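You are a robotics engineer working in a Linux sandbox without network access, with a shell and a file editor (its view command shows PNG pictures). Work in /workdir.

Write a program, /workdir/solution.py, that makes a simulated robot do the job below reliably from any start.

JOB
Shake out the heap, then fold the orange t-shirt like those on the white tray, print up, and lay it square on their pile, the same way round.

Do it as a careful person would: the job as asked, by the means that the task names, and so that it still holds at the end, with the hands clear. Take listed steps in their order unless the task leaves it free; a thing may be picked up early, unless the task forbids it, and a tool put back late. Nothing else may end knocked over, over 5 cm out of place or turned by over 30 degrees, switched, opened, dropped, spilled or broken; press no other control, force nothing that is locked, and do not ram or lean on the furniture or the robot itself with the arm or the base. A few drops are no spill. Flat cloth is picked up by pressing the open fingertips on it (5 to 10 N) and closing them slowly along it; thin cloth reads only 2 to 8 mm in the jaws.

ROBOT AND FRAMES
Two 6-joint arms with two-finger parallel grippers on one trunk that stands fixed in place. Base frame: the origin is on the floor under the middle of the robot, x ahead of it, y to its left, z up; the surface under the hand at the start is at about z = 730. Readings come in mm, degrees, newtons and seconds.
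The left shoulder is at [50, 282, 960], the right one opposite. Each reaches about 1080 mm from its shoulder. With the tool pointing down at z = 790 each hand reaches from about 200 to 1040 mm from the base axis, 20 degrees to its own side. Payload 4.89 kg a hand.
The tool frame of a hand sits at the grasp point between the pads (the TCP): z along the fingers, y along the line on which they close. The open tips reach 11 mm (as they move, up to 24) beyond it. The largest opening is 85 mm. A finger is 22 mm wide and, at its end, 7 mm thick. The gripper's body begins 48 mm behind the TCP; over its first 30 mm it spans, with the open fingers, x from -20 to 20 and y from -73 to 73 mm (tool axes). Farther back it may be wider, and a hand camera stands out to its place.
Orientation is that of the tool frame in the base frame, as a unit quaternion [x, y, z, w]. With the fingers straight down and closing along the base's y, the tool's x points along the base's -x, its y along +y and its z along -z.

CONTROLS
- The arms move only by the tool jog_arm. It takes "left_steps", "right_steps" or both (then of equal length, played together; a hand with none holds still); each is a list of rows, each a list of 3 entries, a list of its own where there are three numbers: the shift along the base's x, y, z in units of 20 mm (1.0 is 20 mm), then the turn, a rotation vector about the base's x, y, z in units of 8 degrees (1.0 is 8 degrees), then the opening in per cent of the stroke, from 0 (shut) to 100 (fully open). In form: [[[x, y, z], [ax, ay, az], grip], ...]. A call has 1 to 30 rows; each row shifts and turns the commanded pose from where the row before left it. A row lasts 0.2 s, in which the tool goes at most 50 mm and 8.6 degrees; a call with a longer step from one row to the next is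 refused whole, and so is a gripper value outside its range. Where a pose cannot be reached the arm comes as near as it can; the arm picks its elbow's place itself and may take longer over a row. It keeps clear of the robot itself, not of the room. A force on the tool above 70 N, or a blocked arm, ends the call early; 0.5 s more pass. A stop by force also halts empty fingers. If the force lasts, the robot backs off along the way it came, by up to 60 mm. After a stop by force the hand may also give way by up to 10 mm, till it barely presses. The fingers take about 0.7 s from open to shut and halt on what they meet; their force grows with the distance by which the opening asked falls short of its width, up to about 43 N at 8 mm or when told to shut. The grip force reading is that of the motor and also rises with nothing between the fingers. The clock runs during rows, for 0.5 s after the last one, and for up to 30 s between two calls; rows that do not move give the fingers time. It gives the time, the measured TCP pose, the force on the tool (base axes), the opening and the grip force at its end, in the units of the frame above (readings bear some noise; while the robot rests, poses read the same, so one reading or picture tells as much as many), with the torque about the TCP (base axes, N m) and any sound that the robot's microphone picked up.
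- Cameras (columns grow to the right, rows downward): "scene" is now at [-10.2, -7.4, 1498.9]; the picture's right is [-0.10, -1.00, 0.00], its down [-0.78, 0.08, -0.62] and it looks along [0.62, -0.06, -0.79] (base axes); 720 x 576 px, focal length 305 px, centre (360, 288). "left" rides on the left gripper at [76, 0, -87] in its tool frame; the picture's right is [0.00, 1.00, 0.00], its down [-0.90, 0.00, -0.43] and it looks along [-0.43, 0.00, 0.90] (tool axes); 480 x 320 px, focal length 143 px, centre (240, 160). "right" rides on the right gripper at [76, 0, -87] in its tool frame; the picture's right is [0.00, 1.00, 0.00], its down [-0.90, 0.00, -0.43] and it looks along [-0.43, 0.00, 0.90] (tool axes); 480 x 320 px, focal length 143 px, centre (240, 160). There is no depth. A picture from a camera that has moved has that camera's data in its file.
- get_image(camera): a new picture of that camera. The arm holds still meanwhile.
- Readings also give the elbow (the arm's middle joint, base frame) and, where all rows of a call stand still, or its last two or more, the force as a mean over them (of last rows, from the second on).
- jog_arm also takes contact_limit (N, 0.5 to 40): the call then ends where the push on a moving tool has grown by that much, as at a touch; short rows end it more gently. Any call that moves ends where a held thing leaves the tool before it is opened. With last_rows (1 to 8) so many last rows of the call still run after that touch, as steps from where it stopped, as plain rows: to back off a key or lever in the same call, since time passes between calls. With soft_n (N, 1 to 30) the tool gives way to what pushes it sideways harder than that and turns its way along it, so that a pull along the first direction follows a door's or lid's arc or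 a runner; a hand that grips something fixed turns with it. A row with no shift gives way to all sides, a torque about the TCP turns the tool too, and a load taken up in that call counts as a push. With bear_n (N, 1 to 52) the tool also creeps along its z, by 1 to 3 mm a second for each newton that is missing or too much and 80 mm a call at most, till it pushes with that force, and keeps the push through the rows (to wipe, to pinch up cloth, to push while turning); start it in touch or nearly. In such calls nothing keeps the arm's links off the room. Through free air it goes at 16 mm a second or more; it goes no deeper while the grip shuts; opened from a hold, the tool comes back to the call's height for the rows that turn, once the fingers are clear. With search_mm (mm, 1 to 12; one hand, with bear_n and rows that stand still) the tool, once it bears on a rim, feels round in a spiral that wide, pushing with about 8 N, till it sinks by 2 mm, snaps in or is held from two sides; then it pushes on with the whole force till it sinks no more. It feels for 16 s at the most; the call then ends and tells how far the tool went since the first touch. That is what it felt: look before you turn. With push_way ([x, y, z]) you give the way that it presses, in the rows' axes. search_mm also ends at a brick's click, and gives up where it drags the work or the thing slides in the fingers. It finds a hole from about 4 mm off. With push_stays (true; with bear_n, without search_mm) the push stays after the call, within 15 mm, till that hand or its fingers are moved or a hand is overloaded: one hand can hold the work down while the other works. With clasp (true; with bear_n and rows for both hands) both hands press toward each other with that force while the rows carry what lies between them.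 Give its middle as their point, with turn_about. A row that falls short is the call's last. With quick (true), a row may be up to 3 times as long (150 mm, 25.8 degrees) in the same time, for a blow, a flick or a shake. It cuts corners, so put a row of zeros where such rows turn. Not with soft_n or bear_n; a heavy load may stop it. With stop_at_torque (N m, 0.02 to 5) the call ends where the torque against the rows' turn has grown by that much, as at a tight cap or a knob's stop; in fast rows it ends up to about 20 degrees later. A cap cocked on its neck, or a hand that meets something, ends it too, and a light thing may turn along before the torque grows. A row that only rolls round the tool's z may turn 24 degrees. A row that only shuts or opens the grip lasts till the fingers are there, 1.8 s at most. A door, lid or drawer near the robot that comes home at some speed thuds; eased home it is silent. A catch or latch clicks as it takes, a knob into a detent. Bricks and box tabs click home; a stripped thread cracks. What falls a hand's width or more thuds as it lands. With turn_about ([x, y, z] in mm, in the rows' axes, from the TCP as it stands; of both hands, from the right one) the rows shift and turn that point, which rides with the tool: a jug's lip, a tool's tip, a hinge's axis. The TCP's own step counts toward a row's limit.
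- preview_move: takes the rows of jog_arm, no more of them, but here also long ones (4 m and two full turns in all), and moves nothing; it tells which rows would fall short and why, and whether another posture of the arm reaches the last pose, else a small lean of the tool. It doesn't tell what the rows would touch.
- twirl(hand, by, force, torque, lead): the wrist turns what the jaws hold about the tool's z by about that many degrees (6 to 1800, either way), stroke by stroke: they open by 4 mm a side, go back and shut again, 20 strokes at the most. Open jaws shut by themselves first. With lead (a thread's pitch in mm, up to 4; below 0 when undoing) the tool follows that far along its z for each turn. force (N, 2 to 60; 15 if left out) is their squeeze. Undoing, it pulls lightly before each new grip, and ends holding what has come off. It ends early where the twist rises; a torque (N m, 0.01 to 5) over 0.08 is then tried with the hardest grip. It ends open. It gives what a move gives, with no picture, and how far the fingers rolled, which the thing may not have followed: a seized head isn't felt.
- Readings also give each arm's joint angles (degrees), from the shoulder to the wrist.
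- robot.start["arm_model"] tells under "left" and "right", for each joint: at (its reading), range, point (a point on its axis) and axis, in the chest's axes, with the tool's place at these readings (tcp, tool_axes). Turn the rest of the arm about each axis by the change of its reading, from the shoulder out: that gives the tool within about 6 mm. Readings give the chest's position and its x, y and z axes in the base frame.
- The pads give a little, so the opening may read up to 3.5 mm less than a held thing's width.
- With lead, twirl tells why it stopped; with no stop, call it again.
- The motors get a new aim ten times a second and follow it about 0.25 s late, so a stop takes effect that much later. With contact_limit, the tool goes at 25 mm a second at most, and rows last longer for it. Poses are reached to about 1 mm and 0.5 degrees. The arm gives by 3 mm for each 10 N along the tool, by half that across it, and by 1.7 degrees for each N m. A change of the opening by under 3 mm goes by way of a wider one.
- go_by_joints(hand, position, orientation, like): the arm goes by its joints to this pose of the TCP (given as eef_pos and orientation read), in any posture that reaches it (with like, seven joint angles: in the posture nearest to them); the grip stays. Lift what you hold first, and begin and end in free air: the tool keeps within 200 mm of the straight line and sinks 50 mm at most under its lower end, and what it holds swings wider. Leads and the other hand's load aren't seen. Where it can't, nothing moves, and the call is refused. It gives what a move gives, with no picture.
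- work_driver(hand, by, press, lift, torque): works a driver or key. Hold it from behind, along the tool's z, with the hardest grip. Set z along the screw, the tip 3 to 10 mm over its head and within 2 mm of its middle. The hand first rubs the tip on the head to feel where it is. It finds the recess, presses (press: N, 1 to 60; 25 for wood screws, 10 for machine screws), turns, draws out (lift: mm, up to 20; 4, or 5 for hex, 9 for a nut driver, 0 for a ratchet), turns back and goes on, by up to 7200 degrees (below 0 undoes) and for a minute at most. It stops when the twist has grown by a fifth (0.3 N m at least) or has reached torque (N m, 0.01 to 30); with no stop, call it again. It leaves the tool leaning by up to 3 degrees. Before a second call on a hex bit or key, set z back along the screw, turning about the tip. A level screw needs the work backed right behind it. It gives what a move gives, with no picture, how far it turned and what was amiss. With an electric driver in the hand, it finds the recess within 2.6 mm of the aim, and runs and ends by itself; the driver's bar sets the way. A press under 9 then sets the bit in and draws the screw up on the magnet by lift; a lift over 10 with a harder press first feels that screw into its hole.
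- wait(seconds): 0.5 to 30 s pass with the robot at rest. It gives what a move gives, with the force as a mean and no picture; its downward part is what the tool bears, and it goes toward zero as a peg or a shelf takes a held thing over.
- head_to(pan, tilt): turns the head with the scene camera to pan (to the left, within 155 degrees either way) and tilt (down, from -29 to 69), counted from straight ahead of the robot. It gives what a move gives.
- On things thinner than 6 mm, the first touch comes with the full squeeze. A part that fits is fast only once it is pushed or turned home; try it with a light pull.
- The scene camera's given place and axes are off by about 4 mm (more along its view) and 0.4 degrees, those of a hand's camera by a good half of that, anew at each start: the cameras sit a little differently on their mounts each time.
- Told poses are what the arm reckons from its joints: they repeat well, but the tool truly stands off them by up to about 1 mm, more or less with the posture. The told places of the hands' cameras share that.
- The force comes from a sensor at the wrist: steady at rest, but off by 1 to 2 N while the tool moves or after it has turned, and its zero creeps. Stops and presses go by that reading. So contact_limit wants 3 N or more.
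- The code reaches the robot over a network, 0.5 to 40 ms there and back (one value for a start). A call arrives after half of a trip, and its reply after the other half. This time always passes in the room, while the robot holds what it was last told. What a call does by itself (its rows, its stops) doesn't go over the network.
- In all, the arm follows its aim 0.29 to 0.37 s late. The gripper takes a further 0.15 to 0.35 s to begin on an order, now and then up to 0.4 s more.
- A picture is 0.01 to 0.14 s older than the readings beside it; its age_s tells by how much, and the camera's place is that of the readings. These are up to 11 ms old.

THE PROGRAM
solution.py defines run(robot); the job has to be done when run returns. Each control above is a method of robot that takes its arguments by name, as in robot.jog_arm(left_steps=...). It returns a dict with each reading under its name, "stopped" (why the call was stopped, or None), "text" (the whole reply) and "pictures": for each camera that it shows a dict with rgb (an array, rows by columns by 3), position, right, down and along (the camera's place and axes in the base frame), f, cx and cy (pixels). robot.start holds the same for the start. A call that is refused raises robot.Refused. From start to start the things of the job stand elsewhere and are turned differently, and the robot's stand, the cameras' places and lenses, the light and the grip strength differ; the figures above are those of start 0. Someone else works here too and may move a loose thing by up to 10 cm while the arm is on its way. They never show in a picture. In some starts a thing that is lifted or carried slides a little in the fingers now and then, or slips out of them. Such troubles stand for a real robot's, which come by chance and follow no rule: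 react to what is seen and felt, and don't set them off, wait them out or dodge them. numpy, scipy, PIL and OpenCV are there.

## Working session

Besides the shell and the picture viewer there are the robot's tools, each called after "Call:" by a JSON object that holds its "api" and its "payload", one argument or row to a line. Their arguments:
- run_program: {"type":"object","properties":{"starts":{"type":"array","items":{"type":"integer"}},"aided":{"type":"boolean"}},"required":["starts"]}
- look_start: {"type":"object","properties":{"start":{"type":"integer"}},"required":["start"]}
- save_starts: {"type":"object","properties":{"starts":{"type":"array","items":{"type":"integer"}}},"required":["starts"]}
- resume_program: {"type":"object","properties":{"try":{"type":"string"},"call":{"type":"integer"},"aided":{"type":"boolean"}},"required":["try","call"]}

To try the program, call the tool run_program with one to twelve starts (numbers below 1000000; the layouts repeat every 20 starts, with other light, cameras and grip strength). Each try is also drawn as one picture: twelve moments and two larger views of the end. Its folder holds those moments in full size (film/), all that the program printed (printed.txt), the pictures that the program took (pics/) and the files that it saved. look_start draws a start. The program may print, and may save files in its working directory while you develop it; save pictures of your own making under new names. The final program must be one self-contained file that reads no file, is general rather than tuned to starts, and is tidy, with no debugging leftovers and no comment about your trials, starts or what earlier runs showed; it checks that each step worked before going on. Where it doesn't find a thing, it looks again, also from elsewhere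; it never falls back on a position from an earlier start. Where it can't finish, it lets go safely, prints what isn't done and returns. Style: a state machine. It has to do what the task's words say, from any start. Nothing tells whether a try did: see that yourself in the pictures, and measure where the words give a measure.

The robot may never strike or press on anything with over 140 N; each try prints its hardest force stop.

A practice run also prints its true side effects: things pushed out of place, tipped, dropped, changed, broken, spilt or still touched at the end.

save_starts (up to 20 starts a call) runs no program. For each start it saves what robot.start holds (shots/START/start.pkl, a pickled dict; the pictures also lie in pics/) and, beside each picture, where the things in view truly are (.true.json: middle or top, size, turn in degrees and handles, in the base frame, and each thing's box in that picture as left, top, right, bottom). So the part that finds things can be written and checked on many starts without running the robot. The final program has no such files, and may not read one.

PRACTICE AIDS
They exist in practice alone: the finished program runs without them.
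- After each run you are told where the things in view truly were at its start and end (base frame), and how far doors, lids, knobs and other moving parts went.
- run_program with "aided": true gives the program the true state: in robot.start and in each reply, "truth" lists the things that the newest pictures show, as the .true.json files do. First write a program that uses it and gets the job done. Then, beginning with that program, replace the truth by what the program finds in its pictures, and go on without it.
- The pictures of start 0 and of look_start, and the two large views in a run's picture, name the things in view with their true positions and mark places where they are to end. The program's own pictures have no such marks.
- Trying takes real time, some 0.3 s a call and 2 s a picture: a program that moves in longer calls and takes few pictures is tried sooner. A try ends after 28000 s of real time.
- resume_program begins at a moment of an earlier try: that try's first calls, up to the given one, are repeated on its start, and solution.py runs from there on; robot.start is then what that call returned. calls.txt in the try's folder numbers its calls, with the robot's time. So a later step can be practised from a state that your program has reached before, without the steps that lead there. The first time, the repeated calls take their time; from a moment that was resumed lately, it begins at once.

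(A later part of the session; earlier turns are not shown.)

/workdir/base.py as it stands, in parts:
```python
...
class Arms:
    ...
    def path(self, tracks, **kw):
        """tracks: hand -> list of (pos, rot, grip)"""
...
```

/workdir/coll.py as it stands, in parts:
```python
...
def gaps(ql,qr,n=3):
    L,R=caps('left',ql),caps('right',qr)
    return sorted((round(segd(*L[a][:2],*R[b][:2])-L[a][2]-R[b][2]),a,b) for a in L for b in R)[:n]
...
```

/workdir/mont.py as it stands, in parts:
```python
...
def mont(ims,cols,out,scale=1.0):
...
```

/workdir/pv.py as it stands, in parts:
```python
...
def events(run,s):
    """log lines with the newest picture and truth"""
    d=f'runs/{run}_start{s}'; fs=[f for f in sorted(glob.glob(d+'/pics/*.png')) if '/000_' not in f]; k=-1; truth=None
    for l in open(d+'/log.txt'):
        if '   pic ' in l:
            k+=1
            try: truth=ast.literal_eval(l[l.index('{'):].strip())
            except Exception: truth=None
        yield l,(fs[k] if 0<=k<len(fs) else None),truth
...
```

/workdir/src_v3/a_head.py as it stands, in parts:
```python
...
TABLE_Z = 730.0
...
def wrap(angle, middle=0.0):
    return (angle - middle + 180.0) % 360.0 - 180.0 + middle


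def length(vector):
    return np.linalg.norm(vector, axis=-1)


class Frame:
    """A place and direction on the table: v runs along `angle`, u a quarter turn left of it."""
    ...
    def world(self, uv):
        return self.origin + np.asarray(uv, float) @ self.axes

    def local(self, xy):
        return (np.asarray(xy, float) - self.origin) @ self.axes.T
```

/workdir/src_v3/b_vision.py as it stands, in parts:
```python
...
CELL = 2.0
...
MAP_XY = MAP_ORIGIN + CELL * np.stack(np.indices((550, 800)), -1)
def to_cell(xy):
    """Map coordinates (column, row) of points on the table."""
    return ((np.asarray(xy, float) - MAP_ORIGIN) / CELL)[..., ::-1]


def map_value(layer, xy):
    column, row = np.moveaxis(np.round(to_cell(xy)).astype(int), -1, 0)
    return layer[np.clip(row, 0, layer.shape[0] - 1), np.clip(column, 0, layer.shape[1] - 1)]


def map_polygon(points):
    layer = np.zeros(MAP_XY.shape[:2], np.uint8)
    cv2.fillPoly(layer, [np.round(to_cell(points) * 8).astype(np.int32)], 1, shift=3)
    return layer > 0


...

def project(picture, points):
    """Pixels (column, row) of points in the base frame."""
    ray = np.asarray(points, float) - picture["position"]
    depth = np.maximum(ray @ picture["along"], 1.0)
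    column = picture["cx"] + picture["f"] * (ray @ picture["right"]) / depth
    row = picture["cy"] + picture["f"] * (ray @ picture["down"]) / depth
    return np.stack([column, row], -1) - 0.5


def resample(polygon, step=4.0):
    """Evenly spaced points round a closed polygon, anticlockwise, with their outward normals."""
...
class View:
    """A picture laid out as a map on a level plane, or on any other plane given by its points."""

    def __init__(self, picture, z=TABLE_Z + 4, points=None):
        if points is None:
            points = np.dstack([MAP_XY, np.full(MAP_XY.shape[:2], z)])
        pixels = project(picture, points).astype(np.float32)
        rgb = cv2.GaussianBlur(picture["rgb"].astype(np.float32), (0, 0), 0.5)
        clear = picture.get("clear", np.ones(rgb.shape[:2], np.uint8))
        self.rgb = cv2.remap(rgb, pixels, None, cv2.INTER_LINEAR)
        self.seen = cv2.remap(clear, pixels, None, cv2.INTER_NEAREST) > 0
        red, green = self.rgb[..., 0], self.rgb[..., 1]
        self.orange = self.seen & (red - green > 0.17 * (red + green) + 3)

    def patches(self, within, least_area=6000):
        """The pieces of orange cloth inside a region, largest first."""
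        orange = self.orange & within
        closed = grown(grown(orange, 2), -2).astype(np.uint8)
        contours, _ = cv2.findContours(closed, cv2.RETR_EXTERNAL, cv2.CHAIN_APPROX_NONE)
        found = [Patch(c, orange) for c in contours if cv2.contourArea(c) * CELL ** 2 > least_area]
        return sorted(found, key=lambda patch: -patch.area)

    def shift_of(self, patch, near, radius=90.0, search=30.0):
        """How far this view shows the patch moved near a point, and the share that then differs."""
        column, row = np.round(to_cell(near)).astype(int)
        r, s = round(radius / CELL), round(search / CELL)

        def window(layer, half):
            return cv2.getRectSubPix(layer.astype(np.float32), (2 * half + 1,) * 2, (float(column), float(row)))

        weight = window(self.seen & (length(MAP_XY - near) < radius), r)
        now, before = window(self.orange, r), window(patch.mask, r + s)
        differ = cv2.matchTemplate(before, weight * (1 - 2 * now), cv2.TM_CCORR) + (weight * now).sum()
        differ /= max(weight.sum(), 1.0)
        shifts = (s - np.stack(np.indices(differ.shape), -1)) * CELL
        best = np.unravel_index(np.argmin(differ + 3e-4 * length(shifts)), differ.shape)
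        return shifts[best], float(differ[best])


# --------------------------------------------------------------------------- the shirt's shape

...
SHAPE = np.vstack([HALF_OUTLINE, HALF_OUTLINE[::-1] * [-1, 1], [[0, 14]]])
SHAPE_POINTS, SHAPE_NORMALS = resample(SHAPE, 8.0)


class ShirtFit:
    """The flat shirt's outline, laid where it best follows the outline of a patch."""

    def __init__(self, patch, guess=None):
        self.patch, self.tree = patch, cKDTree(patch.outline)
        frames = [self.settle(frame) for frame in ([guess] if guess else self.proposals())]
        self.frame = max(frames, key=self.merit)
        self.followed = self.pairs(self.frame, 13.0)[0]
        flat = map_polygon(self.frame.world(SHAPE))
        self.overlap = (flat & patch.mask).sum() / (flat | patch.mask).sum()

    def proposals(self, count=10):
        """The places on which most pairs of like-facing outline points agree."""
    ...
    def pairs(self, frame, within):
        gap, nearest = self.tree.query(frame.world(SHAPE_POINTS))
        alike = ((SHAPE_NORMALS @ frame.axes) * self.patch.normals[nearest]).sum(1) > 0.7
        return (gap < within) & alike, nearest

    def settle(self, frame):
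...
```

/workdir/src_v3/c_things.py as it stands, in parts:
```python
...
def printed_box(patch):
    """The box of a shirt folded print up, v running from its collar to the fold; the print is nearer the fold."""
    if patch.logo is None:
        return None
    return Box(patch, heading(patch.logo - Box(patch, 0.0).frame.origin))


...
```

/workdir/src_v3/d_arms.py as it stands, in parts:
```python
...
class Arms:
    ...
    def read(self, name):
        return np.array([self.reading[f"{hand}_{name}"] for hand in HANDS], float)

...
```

View /workdir/v/a.png

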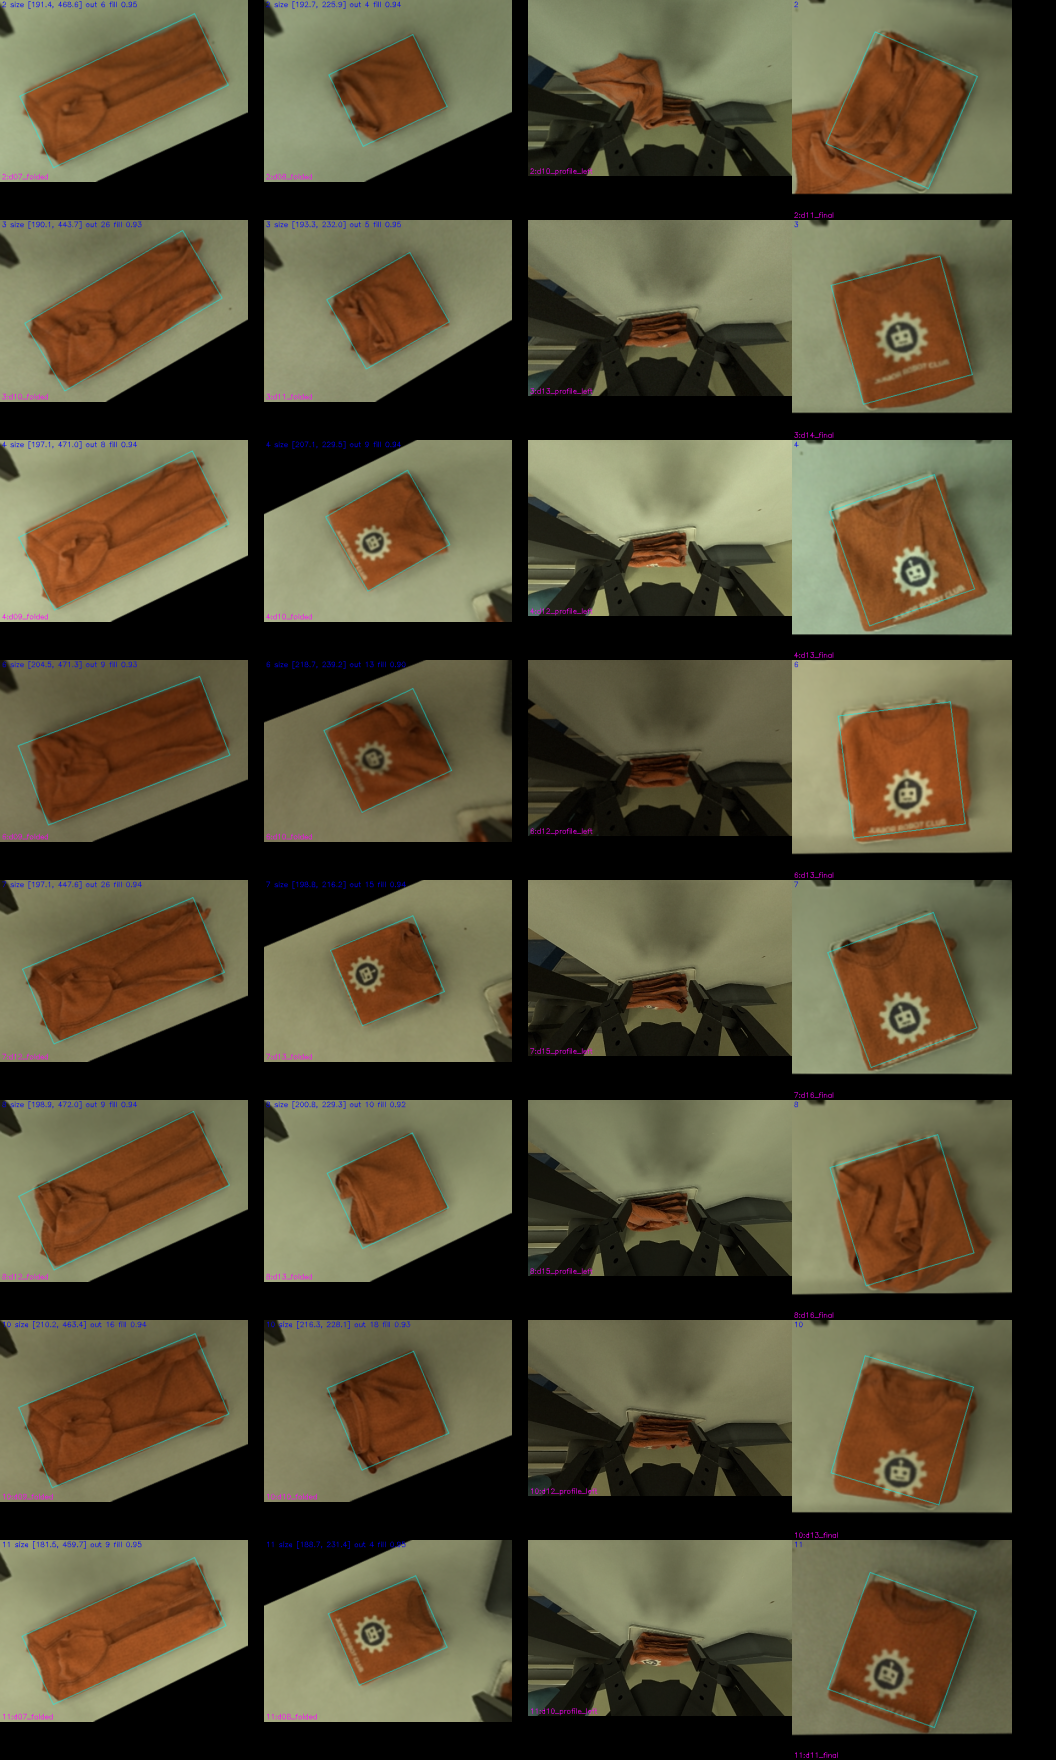

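```bash
cd /workdir; ls runs/010_start11/pics | head -60 | tr '\n' ' '; grep -E "pic |INSPECT|CORNERS|STATE|LAYOUT" runs/010_start11/log.txt | cut -c1-170; head -20 runs/010_start11/calls.txt | cut -c1-200; cat mont.py coll.py
```

```text
000_left.json 000_left.png 000_right.json 000_right.png 000_scene.json 000_scene.png 002_scene.json 002_scene.png 004_right.json 004_right.png 006_right.json 006_right.png 009_scene.json 009_scene.png 011_left.json 011_left.png 015_left.json 015_left.png 016_right.json 016_right.png 037_scene.json 037_scene.png 040_left.json 040_left.png 041_right.json 041_right.png 065_scene.json 065_scene.png 068_left.json 068_left.png 069_right.json 069_right.png 080_scene.json 080_scene.png 087_scene.json 087_scene.png 089_left.json 089_left.png 090_right.json 090_right.png 101_scene.json 101_scene.png 103_left.json 103_left.png 104_right.json 104_right.png 114_left.json 114_left.png 115_right.json 115_right.png 123_left.json 123_left.png 133_right.json 133_right.png 135_right.json 135_right.png 137_left.json 137_left.png 143_scene.json 143_scene.png 04:01:33 t=0.0 #0 STATE survey
04:01:37 t=2.9 #2   pic scene {'own_corners': [[637.0, -5.0, 732.0], [561.0, -23.0, 731.0], [539.0, 98.0, 731.0], [617.0, -73.0, 733.0]], 'neck': [465.0, 53.0, 731.0], 'l
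04:01:40 t=5.8 #4   pic right {'own_corners': [[637.0, -5.0, 732.0], [561.0, -23.0, 731.0], [539.0, 98.0, 731.0], [617.0, -73.0, 733.0]], 'neck': [465.0, 53.0, 731.0], 'l
04:01:43 t=7.2 #6   pic right {'own_corners': [[637.0, -5.0, 732.0], [561.0, -23.0, 731.0], [539.0, 98.0, 731.0], [617.0, -73.0, 733.0]], 'neck': [465.0, 53.0, 731.0], 'l
04:01:43 t=7.2 #6 LAYOUT [513.3, 429.6] [520.0, 200.0]
04:01:43 t=7.2 #6 STATE inspect
04:01:47 t=10.2 #8   pic scene {'own_corners': [[637.0, -5.0, 732.0], [561.0, -23.0, 731.0], [539.0, 98.0, 731.0], [617.0, -73.0, 733.0]], 'neck': [465.0, 53.0, 731.0], '
04:01:51 t=13.1 #10   pic left {'own_corners': [[637.0, -5.0, 732.0], [561.0, -23.0, 731.0], [539.0, 98.0, 731.0], [617.0, -73.0, 733.0]], 'neck': [465.0, 53.0, 731.0], '
04:01:51 t=13.1 #11 INSPECT 11/0 ov 0.15 fol 0.16 A 26 logo 0 body [361 271] hem 306 sl [244   8] shake_out rim [364.5, -29.2] 51.6
04:01:51 t=13.1 #11 STATE shake_out
04:01:55 t=16.0 #13   pic left {'own_corners': [[637.0, -5.0, 732.0], [561.0, -23.0, 731.0], [539.0, 98.0, 731.0], [617.0, -73.0, 733.0]], 'neck': [465.0, 53.0, 731.0], '
04:01:56 t=16.0 #14   pic right {'own_corners': [[637.0, -5.0, 732.0], [561.0, -23.0, 731.0], [539.0, 98.0, 731.0], [617.0, -73.0, 733.0]], 'neck': [465.0, 53.0, 731.0], 
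04:01:56 t=16.0 #14 CORNERS [[463.3, 66.1], [657.9, -68.0]] [[-2.0, 2.9], [4.3, -2.0]]
04:12:24 t=49.5 #28 STATE inspect
04:12:30 t=52.3 #30   pic scene {'own_corners': [[606.0, 61.0, 741.0], [641.0, 304.0, 740.0], [442.0, 374.0, 734.0], [382.0, 68.0, 734.0]], 'neck': [412.0, 305.0, 731.0],
04:12:30 t=52.3 #31 INSPECT 11/1 ov 0.49 fol 0.32 A 86 logo 1 body [196 156] hem 34 sl [ 99 136] shake_out corners [831.0, 179.2] 175.5
04:12:31 t=52.3 #31 STATE shake_out
04:12:35 t=56.9 #33   pic left {'own_corners': [[606.0, 61.0, 741.0], [641.0, 304.0, 740.0], [442.0, 374.0, 734.0], [382.0, 68.0, 734.0]], 'neck': [412.0, 305.0, 731.0], 
04:12:36 t=56.9 #34   pic right {'own_corners': [[606.0, 61.0, 741.0], [641.0, 304.0, 740.0], [442.0, 374.0, 734.0], [382.0, 68.0, 734.0]], 'neck': [412.0, 305.0, 731.0],
04:12:36 t=56.9 #34 CORNERS [[445.3, 388.6], [650.7, 310.1]] [[-3.2, -8.4], [-8.5, -10.1]]
04:18:02 t=86.8 #51 STATE inspect
04:18:11 t=89.4 #53   pic scene {'own_corners': [[612.0, -31.0, 736.0], [327.0, 63.0, 748.0], [321.0, 363.0, 754.0], [783.0, 272.0, 740.0]], 'neck': [558.0, 442.0, 732.0]
04:18:11 t=89.4 #54 INSPECT 11/2 ov 0.91 fol 0.67 A 162 logo 0 body [30 38] hem 33 sl [-5 17] shake_out side [570.6, 470.5] 254.9
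04:18:11 t=89.4 #54 STATE shake_out
04:18:14 t=92.5 #56   pic left {'own_corners': [[612.0, -31.0, 736.0], [327.0, 63.0, 748.0], [321.0, 363.0, 754.0], [783.0, 272.0, 740.0]], 'neck': [558.0, 442.0, 732.0],
04:18:15 t=92.5 #57   pic right {'own_corners': [[612.0, -31.0, 736.0], [327.0, 63.0, 748.0], [321.0, 363.0, 754.0], [783.0, 272.0, 740.0]], 'neck': [558.0, 442.0, 732.0]
04:18:15 t=92.5 #57 CORNERS [[795.2, 276.8], [611.0, -18.8]] [[-3.3, -14.3], [0.0, -11.9]]
04:20:04 t=106.4 #66   pic scene {'own_corners': [[503.0, 28.0, 1212.0], [511.0, 38.0, 902.0], [475.0, 363.0, 828.0], [499.0, 365.0, 1343.0]], 'neck': [531.0, 412.0, 1077
04:21:24 t=117.3 #69 STATE inspect
04:21:28 t=121.2 #71   pic scene {'own_corners': [[827.0, 28.0, 732.0], [538.0, -101.0, 744.0], [301.0, 192.0, 740.0], [780.0, 388.0, 743.0]], 'neck': [506.0, 382.0, 732.
04:21:28 t=121.2 #71 INSPECT 11/3 ov 0.94 fol 0.82 A 174 logo 0 body [12  6] hem 36 sl [-18  -7] smooth_hem  [497.4, 400.2] 294.3
04:21:28 t=121.2 #71 STATE smooth_hem
04:21:33 t=125.6 #73   pic left {'own_corners': [[827.0, 28.0, 732.0], [538.0, -101.0, 744.0], [301.0, 192.0, 740.0], [780.0, 388.0, 743.0]], 'neck': [506.0, 382.0, 732.0
04:21:34 t=125.6 #74   pic right {'own_corners': [[827.0, 28.0, 732.0], [538.0, -101.0, 744.0], [301.0, 192.0, 740.0], [780.0, 388.0, 743.0]], 'neck': [506.0, 382.0, 732.
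04:21:34 t=125.6 #74 CORNERS [[828.3, 34.4], [546.0, -94.5]] [[-1.9, -8.6], [-3.7, -10.9]]
04:23:23 t=136.4 #81 STATE inspect
04:23:27 t=139.6 #83   pic scene {'own_corners': [[864.0, 31.0, 732.0], [557.0, -98.0, 733.0], [324.0, 175.0, 741.0], [785.0, 381.0, 741.0]], 'neck': [516.0, 369.0, 732.0
04:23:27 t=139.6 #83 INSPECT 11/3 ov 0.93 fol 0.80 A 167 logo 0 body [28 21] hem -0 sl [-8 -3] fold_side  [502.4, 402.0] 296.4
04:23:27 t=139.6 #83 STATE fold_side
04:23:31 t=143.5 #85   pic left {'own_corners': [[864.0, 31.0, 732.0], [557.0, -98.0, 733.0], [324.0, 175.0, 741.0], [785.0, 381.0, 741.0]], 'neck': [516.0, 369.0, 732.0]
04:23:31 t=143.5 #86   pic right {'own_corners': [[864.0, 31.0, 732.0], [557.0, -98.0, 733.0], [324.0, 175.0, 741.0], [785.0, 381.0, 741.0]], 'neck': [516.0, 369.0, 732.0
04:23:31 t=143.5 #86 CORNERS [[806.5, 395.5], [874.1, 59.1]] [[-8.8, -16.1], [-12.2, -26.8]]
04:25:27 t=156.6 #92 STATE fold_side
04:25:31 t=159.0 #94   pic left {'own_corners': [[725.0, -38.0, 750.0], [558.0, -98.0, 734.0], [324.0, 175.0, 741.0], [520.0, 237.0, 742.0]], 'neck': [519.0, 368.0, 732.0
04:25:32 t=159.0 #95   pic right {'own_corners': [[725.0, -38.0, 750.0], [558.0, -98.0, 734.0], [324.0, 175.0, 741.0], [520.0, 237.0, 742.0]], 'neck': [519.0, 368.0, 732.
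04:25:32 t=159.0 #95 CORNERS [[324.3, 165.9], [564.7, -95.7]] [[-1.5, -1.8], [-4.8, -10.7]]
04:27:15 t=169.9 #100 STATE fold_half
04:27:20 t=173.8 #102   pic left {'own_corners': [[728.0, -37.0, 747.0], [672.0, -60.0, 757.0], [589.0, 304.0, 757.0], [525.0, 242.0, 737.0]], 'neck': [519.0, 368.0, 732.
04:30:01 t=190.6 #108 STATE stack
04:30:04 t=194.0 #110   pic right {'own_corners': [[717.0, -47.0, 742.0], [673.0, -67.0, 745.0], [671.0, 9.0, 735.0], [635.0, 18.0, 757.0]], 'neck': [721.0, -83.0, 732.0]
04:30:06 t=195.5 #112   pic right {'own_corners': [[717.0, -47.0, 742.0], [673.0, -67.0, 745.0], [671.0, 9.0, 735.0], [635.0, 18.0, 757.0]], 'neck': [721.0, -83.0, 732.0]
04:30:10 t=199.2 #114   pic left {'own_corners': [[717.0, -47.0, 742.0], [673.0, -67.0, 745.0], [671.0, 9.0, 735.0], [635.0, 18.0, 757.0]], 'neck': [721.0, -83.0, 732.0],
04:32:32 t=212.5 #119   pic scene {'own_corners': [[562.0, -366.0, 872.0], [549.0, -418.0, 870.0], [542.0, -379.0, 936.0], [558.0, -426.0, 963.0]], 'neck': [592.0, -384.0
04:34:10 t=218.3 #121 STATE finish
04:34:13 t=221.2 #123   pic left {'own_corners': [[486.0, -344.0, 818.0], [475.0, -396.0, 816.0], [434.0, -340.0, 802.0], [404.0, -373.0, 821.0]], 'neck': [514.0, -361.0,
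04:34:19 t=225.8 #126   pic right {'own_corners': [[486.0, -344.0, 818.0], [475.0, -396.0, 816.0], [434.0, -340.0, 802.0], [404.0, -373.0, 821.0]], 'neck': [514.0, -361.0
1 2.9 s jog_arm
2 2.9 s get_image
3 5.8 s jog_arm
4 5.8 s get_image
5 7.2 s jog_arm
6 7.2 s get_image
7 10.2 s jog_arm
8 10.2 s get_image
9 13.1 s jog_arm
10 13.1 s get_image
11 13.2 s preview_move
12 16.0 s jog_arm
13 16.0 s get_image
14 16.0 s get_image
15 18.1 s jog_arm
16 19.1 s jog_arm
17 19.9 s jog_arm
18 28.9 s jog_arm
19 32.6 s jog_arm
20 33.4 s jog_arm
import sys,cv2,numpy as np
def mont(ims,cols,out,scale=1.0):
    ims=[cv2.resize(i,None,fx=scale,fy=scale,interpolation=cv2.INTER_AREA if scale<1 else cv2.INTER_CUBIC) for i in ims]
    h=max(i.shape[0] for i in ims); w=max(i.shape[1] for i in ims)
    rows=(len(ims)+cols-1)//cols
    M=np.zeros((rows*h,cols*w,3),np.uint8)
    for k,i in enumerate(ims):
        if i.ndim==2: i=cv2.cvtColor(i,cv2.COLOR_GRAY2BGR)
        M[k//cols*h:k//cols*h+i.shape[0],k%cols*w:k%cols*w+i.shape[1]]=i
    cv2.imwrite(out,M)
if __name__=='__main__':
    out,cols,scale=sys.argv[1],int(sys.argv[2]),float(sys.argv[3])
    ims=[]
    for f in sys.argv[4:]:
        i=cv2.imread(f); cv2.putText(i,f[-28:],(4,14),0,0.5,(255,0,255),1); ims.append(i)
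    mont(ims,cols,out,scale)
import numpy as np, kin, re, glob
from scipy.spatial.transform import Rotation as Rot
def caps(h,q):
    pos,rot,P=kin.fk(h,q,True)
    off=P[1]-P[0]; n=off/np.linalg.norm(off)      # toward the inside
    elbow_in=P[2]+n*131; z=rot[:,2]; w3=P[5]; w2=P[4]; w1=P[3]
    ax5=(w3-w2)/np.linalg.norm(w3-w2)
    w3c=pos-z*242+0*z
    C={'shoulder':(P[0],P[1]+n*10,62),'upper':(P[1],elbow_in,56),'elbow':(P[2],elbow_in+n*10,62),'fore':(P[2],w1,45),'w1':(w1-n*15,w2,42),'w2':(w2-ax5*15,w3c,42),'w3':(w3c-z*15,pos-z*130,42),'grip':(pos-z*130,pos-z*55,42),'cam':(pos-z*110,pos+rot@np.array([76,0,-87]),20)}
    return C
def segd(a,b,c,d):
    t=np.linspace(0,1,25)[:,None]; p=a+(b-a)*t; v=d-c; s=np.clip((p-c)@v/(v@v),0,1)[:,None]
    return np.linalg.norm(p-c-s*v,axis=1).min()
def gaps(ql,qr,n=3):
    L,R=caps('left',ql),caps('right',qr)
    return sorted((round(segd(*L[a][:2],*R[b][:2])-L[a][2]-R[b][2]),a,b) for a in L for b in R)[:n]
if __name__=='__main__':
    pos,rot,P=kin.fk('left',np.array([3.93,4.93,92.37,97.42,90.02,3.94]),True); print(P,pos)
    for f in sorted(glob.glob('runs/008*/log.txt')):
        n=0
        for l in open(f):
            if 'TEXT' in l and n<3:
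                m=re.findall(r'\(\[([-\d., ]+)\], ',l); o=re.search(r'left_orientation: (\[.*?\])',l)
                pl,pr=np.array(eval(m[0])),np.array(eval(m[1])); rl=Rot.from_quat(eval(o[1]))
                yaw=(rl*Rot.from_quat([0,1,0,0]).inv()).as_rotvec(degrees=True)
                line=np.degrees(np.arctan2(*(pl-pr)[1::-1]))
                rr=Rot.from_rotvec([0,0,np.radians(line)])*Rot.from_quat([0,1,0,0])
                if pl[1]<0: rr=Rot.from_rotvec(12*np.array([np.sin(np.radians(line)),-np.cos(np.radians(line)),0]),degrees=True)*rr
                ql=kin.follow('left',[(pl,rl)],verbose=False); qr=kin.follow('right',[(pr,rr)],verbose=False)
                print(f[5:17],pl,pr,gaps(ql,qr)); n+=1
```

```bash
cd /workdir; cat > off.py <<'EOF'
import glob,json,re,cv2,numpy as np
from mont import mont
G={}
exec(''.join(open(f).read() for f in sorted(glob.glob('/workdir/src/[a-f]_*.py'))),G)
globals().update({k:v for k,v in G.items() if not k.startswith('__')})
def load(path):
    p=json.load(open(path[:-4]+'.json')); p=p.get('camera',p) if isinstance(p.get('camera'),dict) else p
    p={k:(np.array(v,float) if isinstance(v,list) else v) for k,v in p.items()}
    p['rgb']=cv2.imread(path)[...,::-1].copy()
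    if 'scene' not in path:
        row,column=np.indices(p['rgb'].shape[:2]); below,aside=row-p['cy'],abs(column-p['cx'])
        p['clear']=((below<16)|(below<62)&(aside>105)).astype(np.uint8)
    return p
def draw(view,centre,half=(300,330),lines=(),dots=(),text='',scale=1.0):
    im=np.ascontiguousarray(np.clip(view.rgb,0,255).astype(np.uint8)[...,::-1])
    im=cv2.resize(im,None,fx=scale,fy=scale,interpolation=cv2.INTER_CUBIC)
    px=lambda p: np.round((to_cell(p)+0.5)*scale-0.5).astype(np.int32)
    for l,c in lines: cv2.polylines(im,[px(l)],True,c,1)
    for d,c in dots: cv2.circle(im,tuple(px(d).tolist()),3,c,-1)
    c=px(centre); h=(np.array(half)/CELL*scale).astype(int)
    im=cv2.getRectSubPix(im,(2*int(h[1]),2*int(h[0])),(float(c[0]),float(c[1])))[::-1,::-1].copy()
    for k,t in enumerate(text.split('\n')): cv2.putText(im,t,(3,12+13*k),0,0.42,(255,0,0),1)
    return im
def true_pile(s):
    T=json.load(open(f'/workdir/shots/{s%20}/pics/000_scene.true.json'))['things']
    return max([t for t in T if t['name'].startswith('folded')],key=lambda t:t['centre'][2])
EOF
cat > t5.py <<'EOF'
from off import *
ims=[]
for s in range(12):
    t=true_pile(s); p=load(f'runs/010_start{s}/pics/006_right.png')
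    f=Frame(t['centre'][:2],t['yaw']-90)
    v=View(p,790); pt=min(v.patches(length(MAP_XY-f.origin)<260),key=lambda q:length(q.centre-f.origin))
    b=printed_box(pt); L=f.local(pt.outline)
    print(s,t['size'],f.local(b.frame.origin).round(1),round(wrap(b.frame.angle-f.angle),1),b.size.round(1),'ext',L.min(0).round(0),L.max(0).round(0),'logo',f.local(pt.logo).round(1))
    ims.append(draw(v,f.origin,(170,170),[(f.world([[-107,-122],[107,-122],[107,122],[-107,122]]),(255,0,255)),(b.corners,(255,255,0)),(pt.outline,(0,255,0))],(),str(s),2.4))
mont(ims,4,'v/a.png',1)
print(t)
EOF
python3 t5.py
```

```text
0 [215.0, 244.0, 21.0] [ 1.8 -0.4] 0.5 [201.8 220.2] ext [-103. -113.] [103. 117.] logo [-6.1 54.8]
1 [215.0, 244.0, 21.0] [-0.8  1.1] -0.7 [200.8 218.8] ext [-104. -111.] [102. 118.] logo [-9.3 55.7]
2 [215.0, 244.0, 21.0] [ 1.3 -2.4] 0.6 [199.4 218. ] ext [-103. -112.] [102. 114.] logo [-6.3 52.9]
3 [215.0, 244.0, 21.0] [3.  2.3] 0.3 [202.1 219.6] ext [-100. -108.] [105. 119.] logo [-3.5 57.8]
4 [215.0, 244.0, 21.0] [ 1.1 -2.7] 0.8 [200.4 217.3] ext [-102. -112.] [103. 113.] logo [-5.9 53.7]
5 [215.0, 244.0, 21.0] [ 0.1 -2.9] -0.1 [200.3 220. ] ext [-104. -114.] [102. 114.] logo [-7.7 52.6]
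6 [215.0, 244.0, 21.0] [ 2.5 -3.6] -0.0 [203.9 222.5] ext [-102. -116.] [106. 115.] logo [-5.4 52.3]
7 [215.0, 244.0, 21.0] [ 1.2 -2.9] -0.0 [199.1 216.4] ext [-101. -112.] [103. 113.] logo [-5.1 51.8]
8 [215.0, 244.0, 21.0] [0.9 0.8] -0.3 [202.6 221.3] ext [-102. -111.] [104. 118.] logo [-6.1 55.8]
9 [215.0, 244.0, 21.0] [1. 1.] 0.7 [201.2 219.4] ext [-103. -110.] [103. 118.] logo [-6.  55.6]
10 [215.0, 244.0, 21.0] [4.4 2.2] 0.4 [199.6 217.6] ext [ -99. -108.] [105. 118.] logo [-3.3 56.4]
11 [215.0, 244.0, 21.0] [ 2.8 -0.8] -0.0 [204.8 224.9] ext [-103. -114.] [107. 119.] logo [-5.6 55.1]
{'name': 'folded orange t-shirt', 'centre': [416.0, -327.0, 786.0], 'size': [215.0, 244.0, 21.0], 'yaw': -110.0, 'tilt': 0, 'foot_top_z': [775.0, 796.0], 'box': [442, 293, 524, 378]}
```

View /workdir/v/a.png

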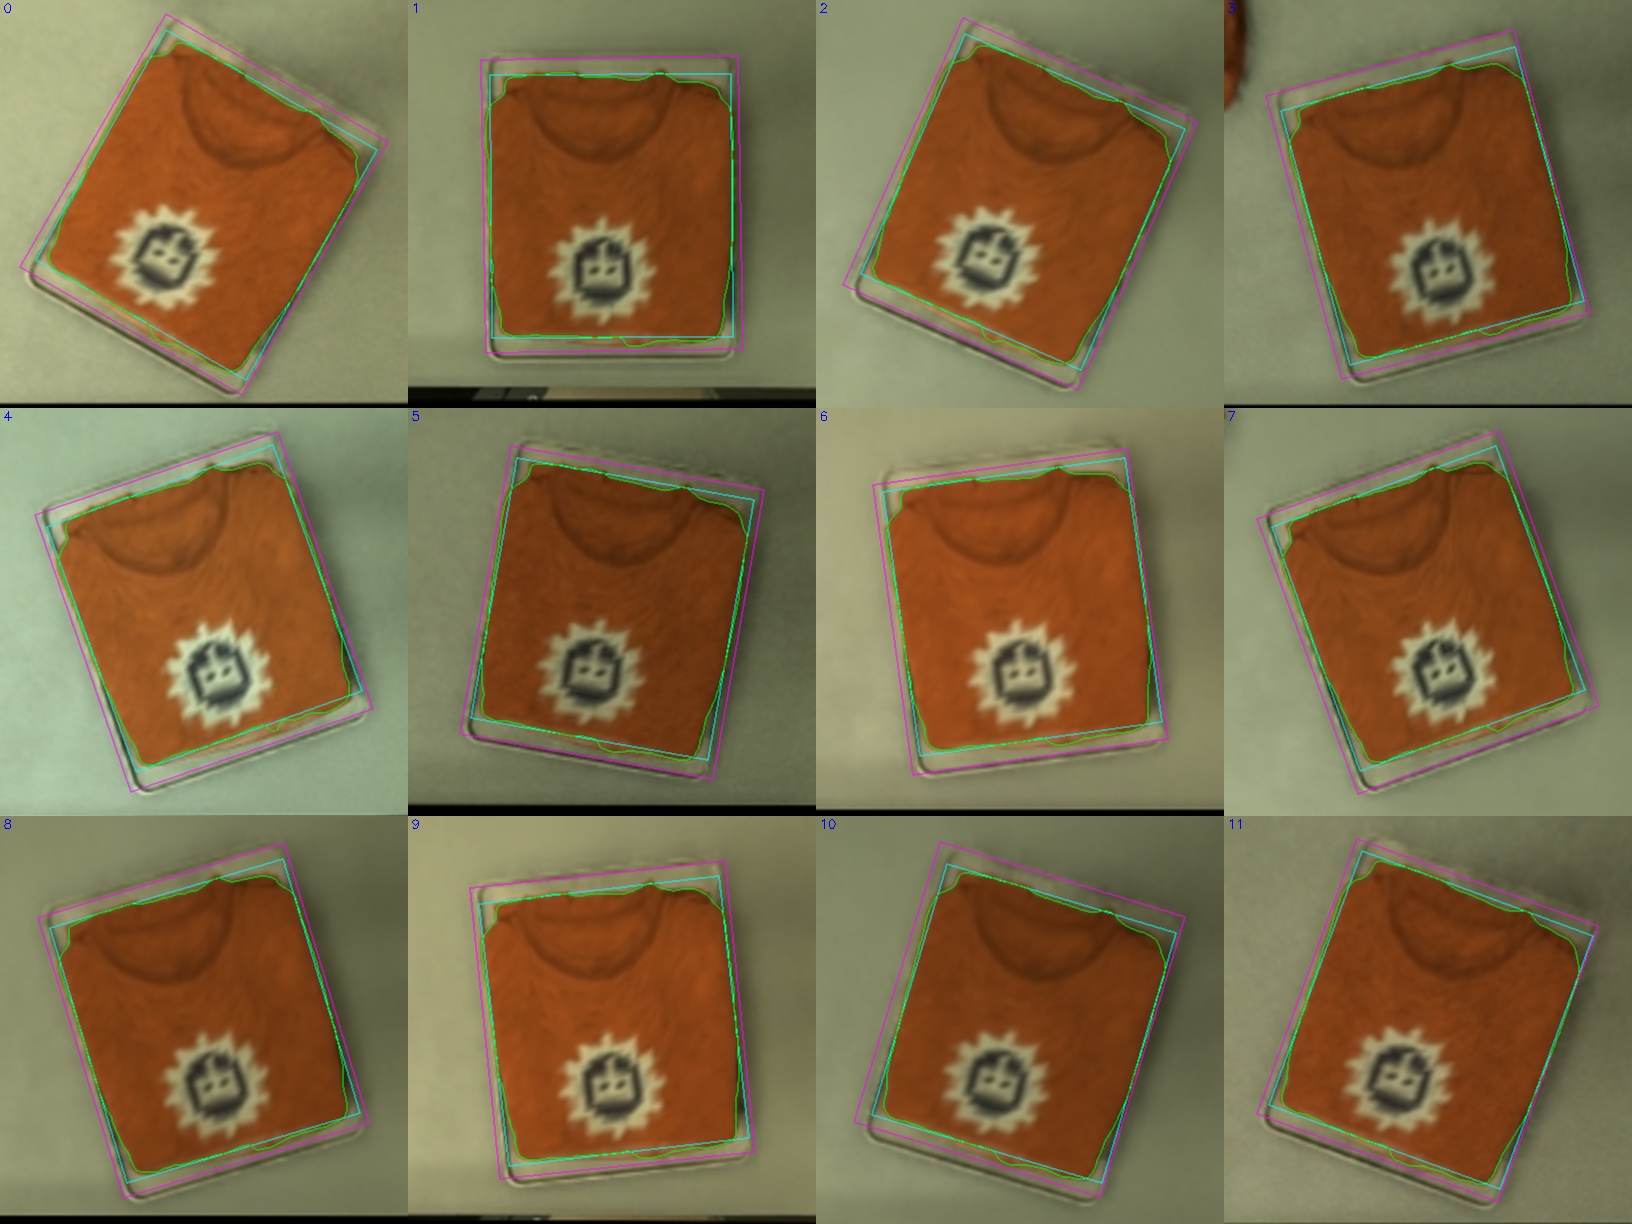

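```bash
cd /workdir; cp -r src src_v4; python3 - <<'EOF'
import re
s=open('src/b_vision.py').read()
a=s.index('    def shift_of'); b=s.index('# --------------------------------------------------------------------------- the shirt')
s=s[:a].rstrip()+'\n\n\n'+s[b:]
s=s.replace('''    """A picture laid out as a map on a level plane, or on any other plane given by its points."""

    def __init__(self, picture, z=TABLE_Z + 4, points=None):
        if points is None:
            points = np.dstack([MAP_XY, np.full(MAP_XY.shape[:2], z)])
        pixels = project(picture, points).astype(np.float32)
''','''    """A picture laid out as a map on a level plane."""

    def __init__(self, picture, z=TABLE_Z + 4):
        pixels = project(picture, np.dstack([MAP_XY, np.full(MAP_XY.shape[:2], z)])).astype(np.float32)
''')
s=s.replace('''def project(picture''','''def depth_within(mask):
    """How many mm each cell lies inside the mask; negative outside it."""
    inside, outside = (cv2.distanceTransform(part.astype(np.uint8), cv2.DIST_L2, 5) for part in (mask, ~mask))
    return (inside - outside) * CELL


def project(picture''')
s=s.replace('''    def __init__(self, patch, guess=None):
        self.patch, self.tree = patch, cKDTree(patch.outline)
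        frames = [self.settle(frame) for frame in ([guess] if guess else self.proposals())]
        self.frame = max(frames, key=self.merit)
        self.followed = self.pairs(self.frame, 13.0)[0]
        flat = map_polygon(self.frame.world(SHAPE))
        self.overlap = (flat & patch.mask).sum() / (flat | patch.mask).sum()
''','''    def __init__(self, patch):
        self.patch, self.tree = patch, cKDTree(patch.outline)
        self.frame = max(map(self.settle, self.proposals()), key=self.merit)
        flat = map_polygon(self.frame.world(SHAPE))
        self.overlap = (flat & patch.mask).sum() / (flat | patch.mask).sum()
        self.gaps = -map_value(depth_within(patch.mask), self.frame.world(SHAPE_POINTS))

    def gap(self, part, side=0):
        """The most by which the cloth's edge lies off the flat outline in a part, on one side or on both."""
        return abs(self.gaps[PARTS[part] & (side * SHAPE_POINTS[:, 0] >= 0)]).max()
''')
s=s.replace('''SHAPE_POINTS, SHAPE_NORMALS = resample(SHAPE, 8.0)
''','''SHAPE_POINTS, SHAPE_NORMALS = resample(SHAPE, 8.0)
PARTS = {name: ((abs(SHAPE_POINTS) >= low) & (abs(SHAPE_POINTS) <= high)).all(1) for name, low, high in [
    ("collar", (0, 0), (110, 50)), ("sleeve", (200, 50), (300, 220)), ("flank", (160, 250), (200, 420)),
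    ("corner", (135, 440), (200, 500)), ("hem", (0, 460), (110, 500))]}
''')
open('src/b_vision.py','w').write(s)
EOF
cat > t6.py <<'EOF'
from off import *
import sys,pickle
ims=[]
for run in sys.argv[1].split(','):
  for s in range(12):
    d=f'runs/{run}_start{s}'; log=open(d+'/log.txt').read().split('\n')
    pics=sorted(glob.glob(d+'/pics/*_scene.png'))[1:]
    k=-1; 
    for l in log:
        if 'pic scene' in l: k+=1
        if 'INSPECT' in l and float(l.split(' ov ')[1].split()[0])>float(sys.argv[2]):
            p=load(pics[k]); v=View(p); t=true_pile(s)
            pt=v.patches((MAP_XY[...,0]<1000)&(length(MAP_XY-np.array(t['centre'][:2])*1.09)>170))[0]
            f=ShirtFit(pt)
            if abs(wrap(f.frame.angle+70))>20 or pt.logo is not None: continue
            g={n:[int(f.gap(n,sd)) for sd in (1,-1)] for n in PARTS}
            text=f"{run}/{s} ov{f.overlap:.2f} {'POST' if post else 'pre'}\nco{g['collar']} sl{g['sleeve']}\nfl{g['flank']} cr{g['corner']} h{g['hem']}".replace(', ',',')
            ims.append(draw(v,f.frame.world((0,240)),(300,300),[(f.frame.world(SHAPE),(255,255,0))],(),text,0.9))
        if 'STATE smooth' in l: post=True
        if 'STATE shake' in l: post=False
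mont(ims,7,'v/a.png',1)
EOF
time python3 t6.py 009,010 0.84
```

```text
real	0m6.841s
user	0m6.844s
sys	0m0.361s
```

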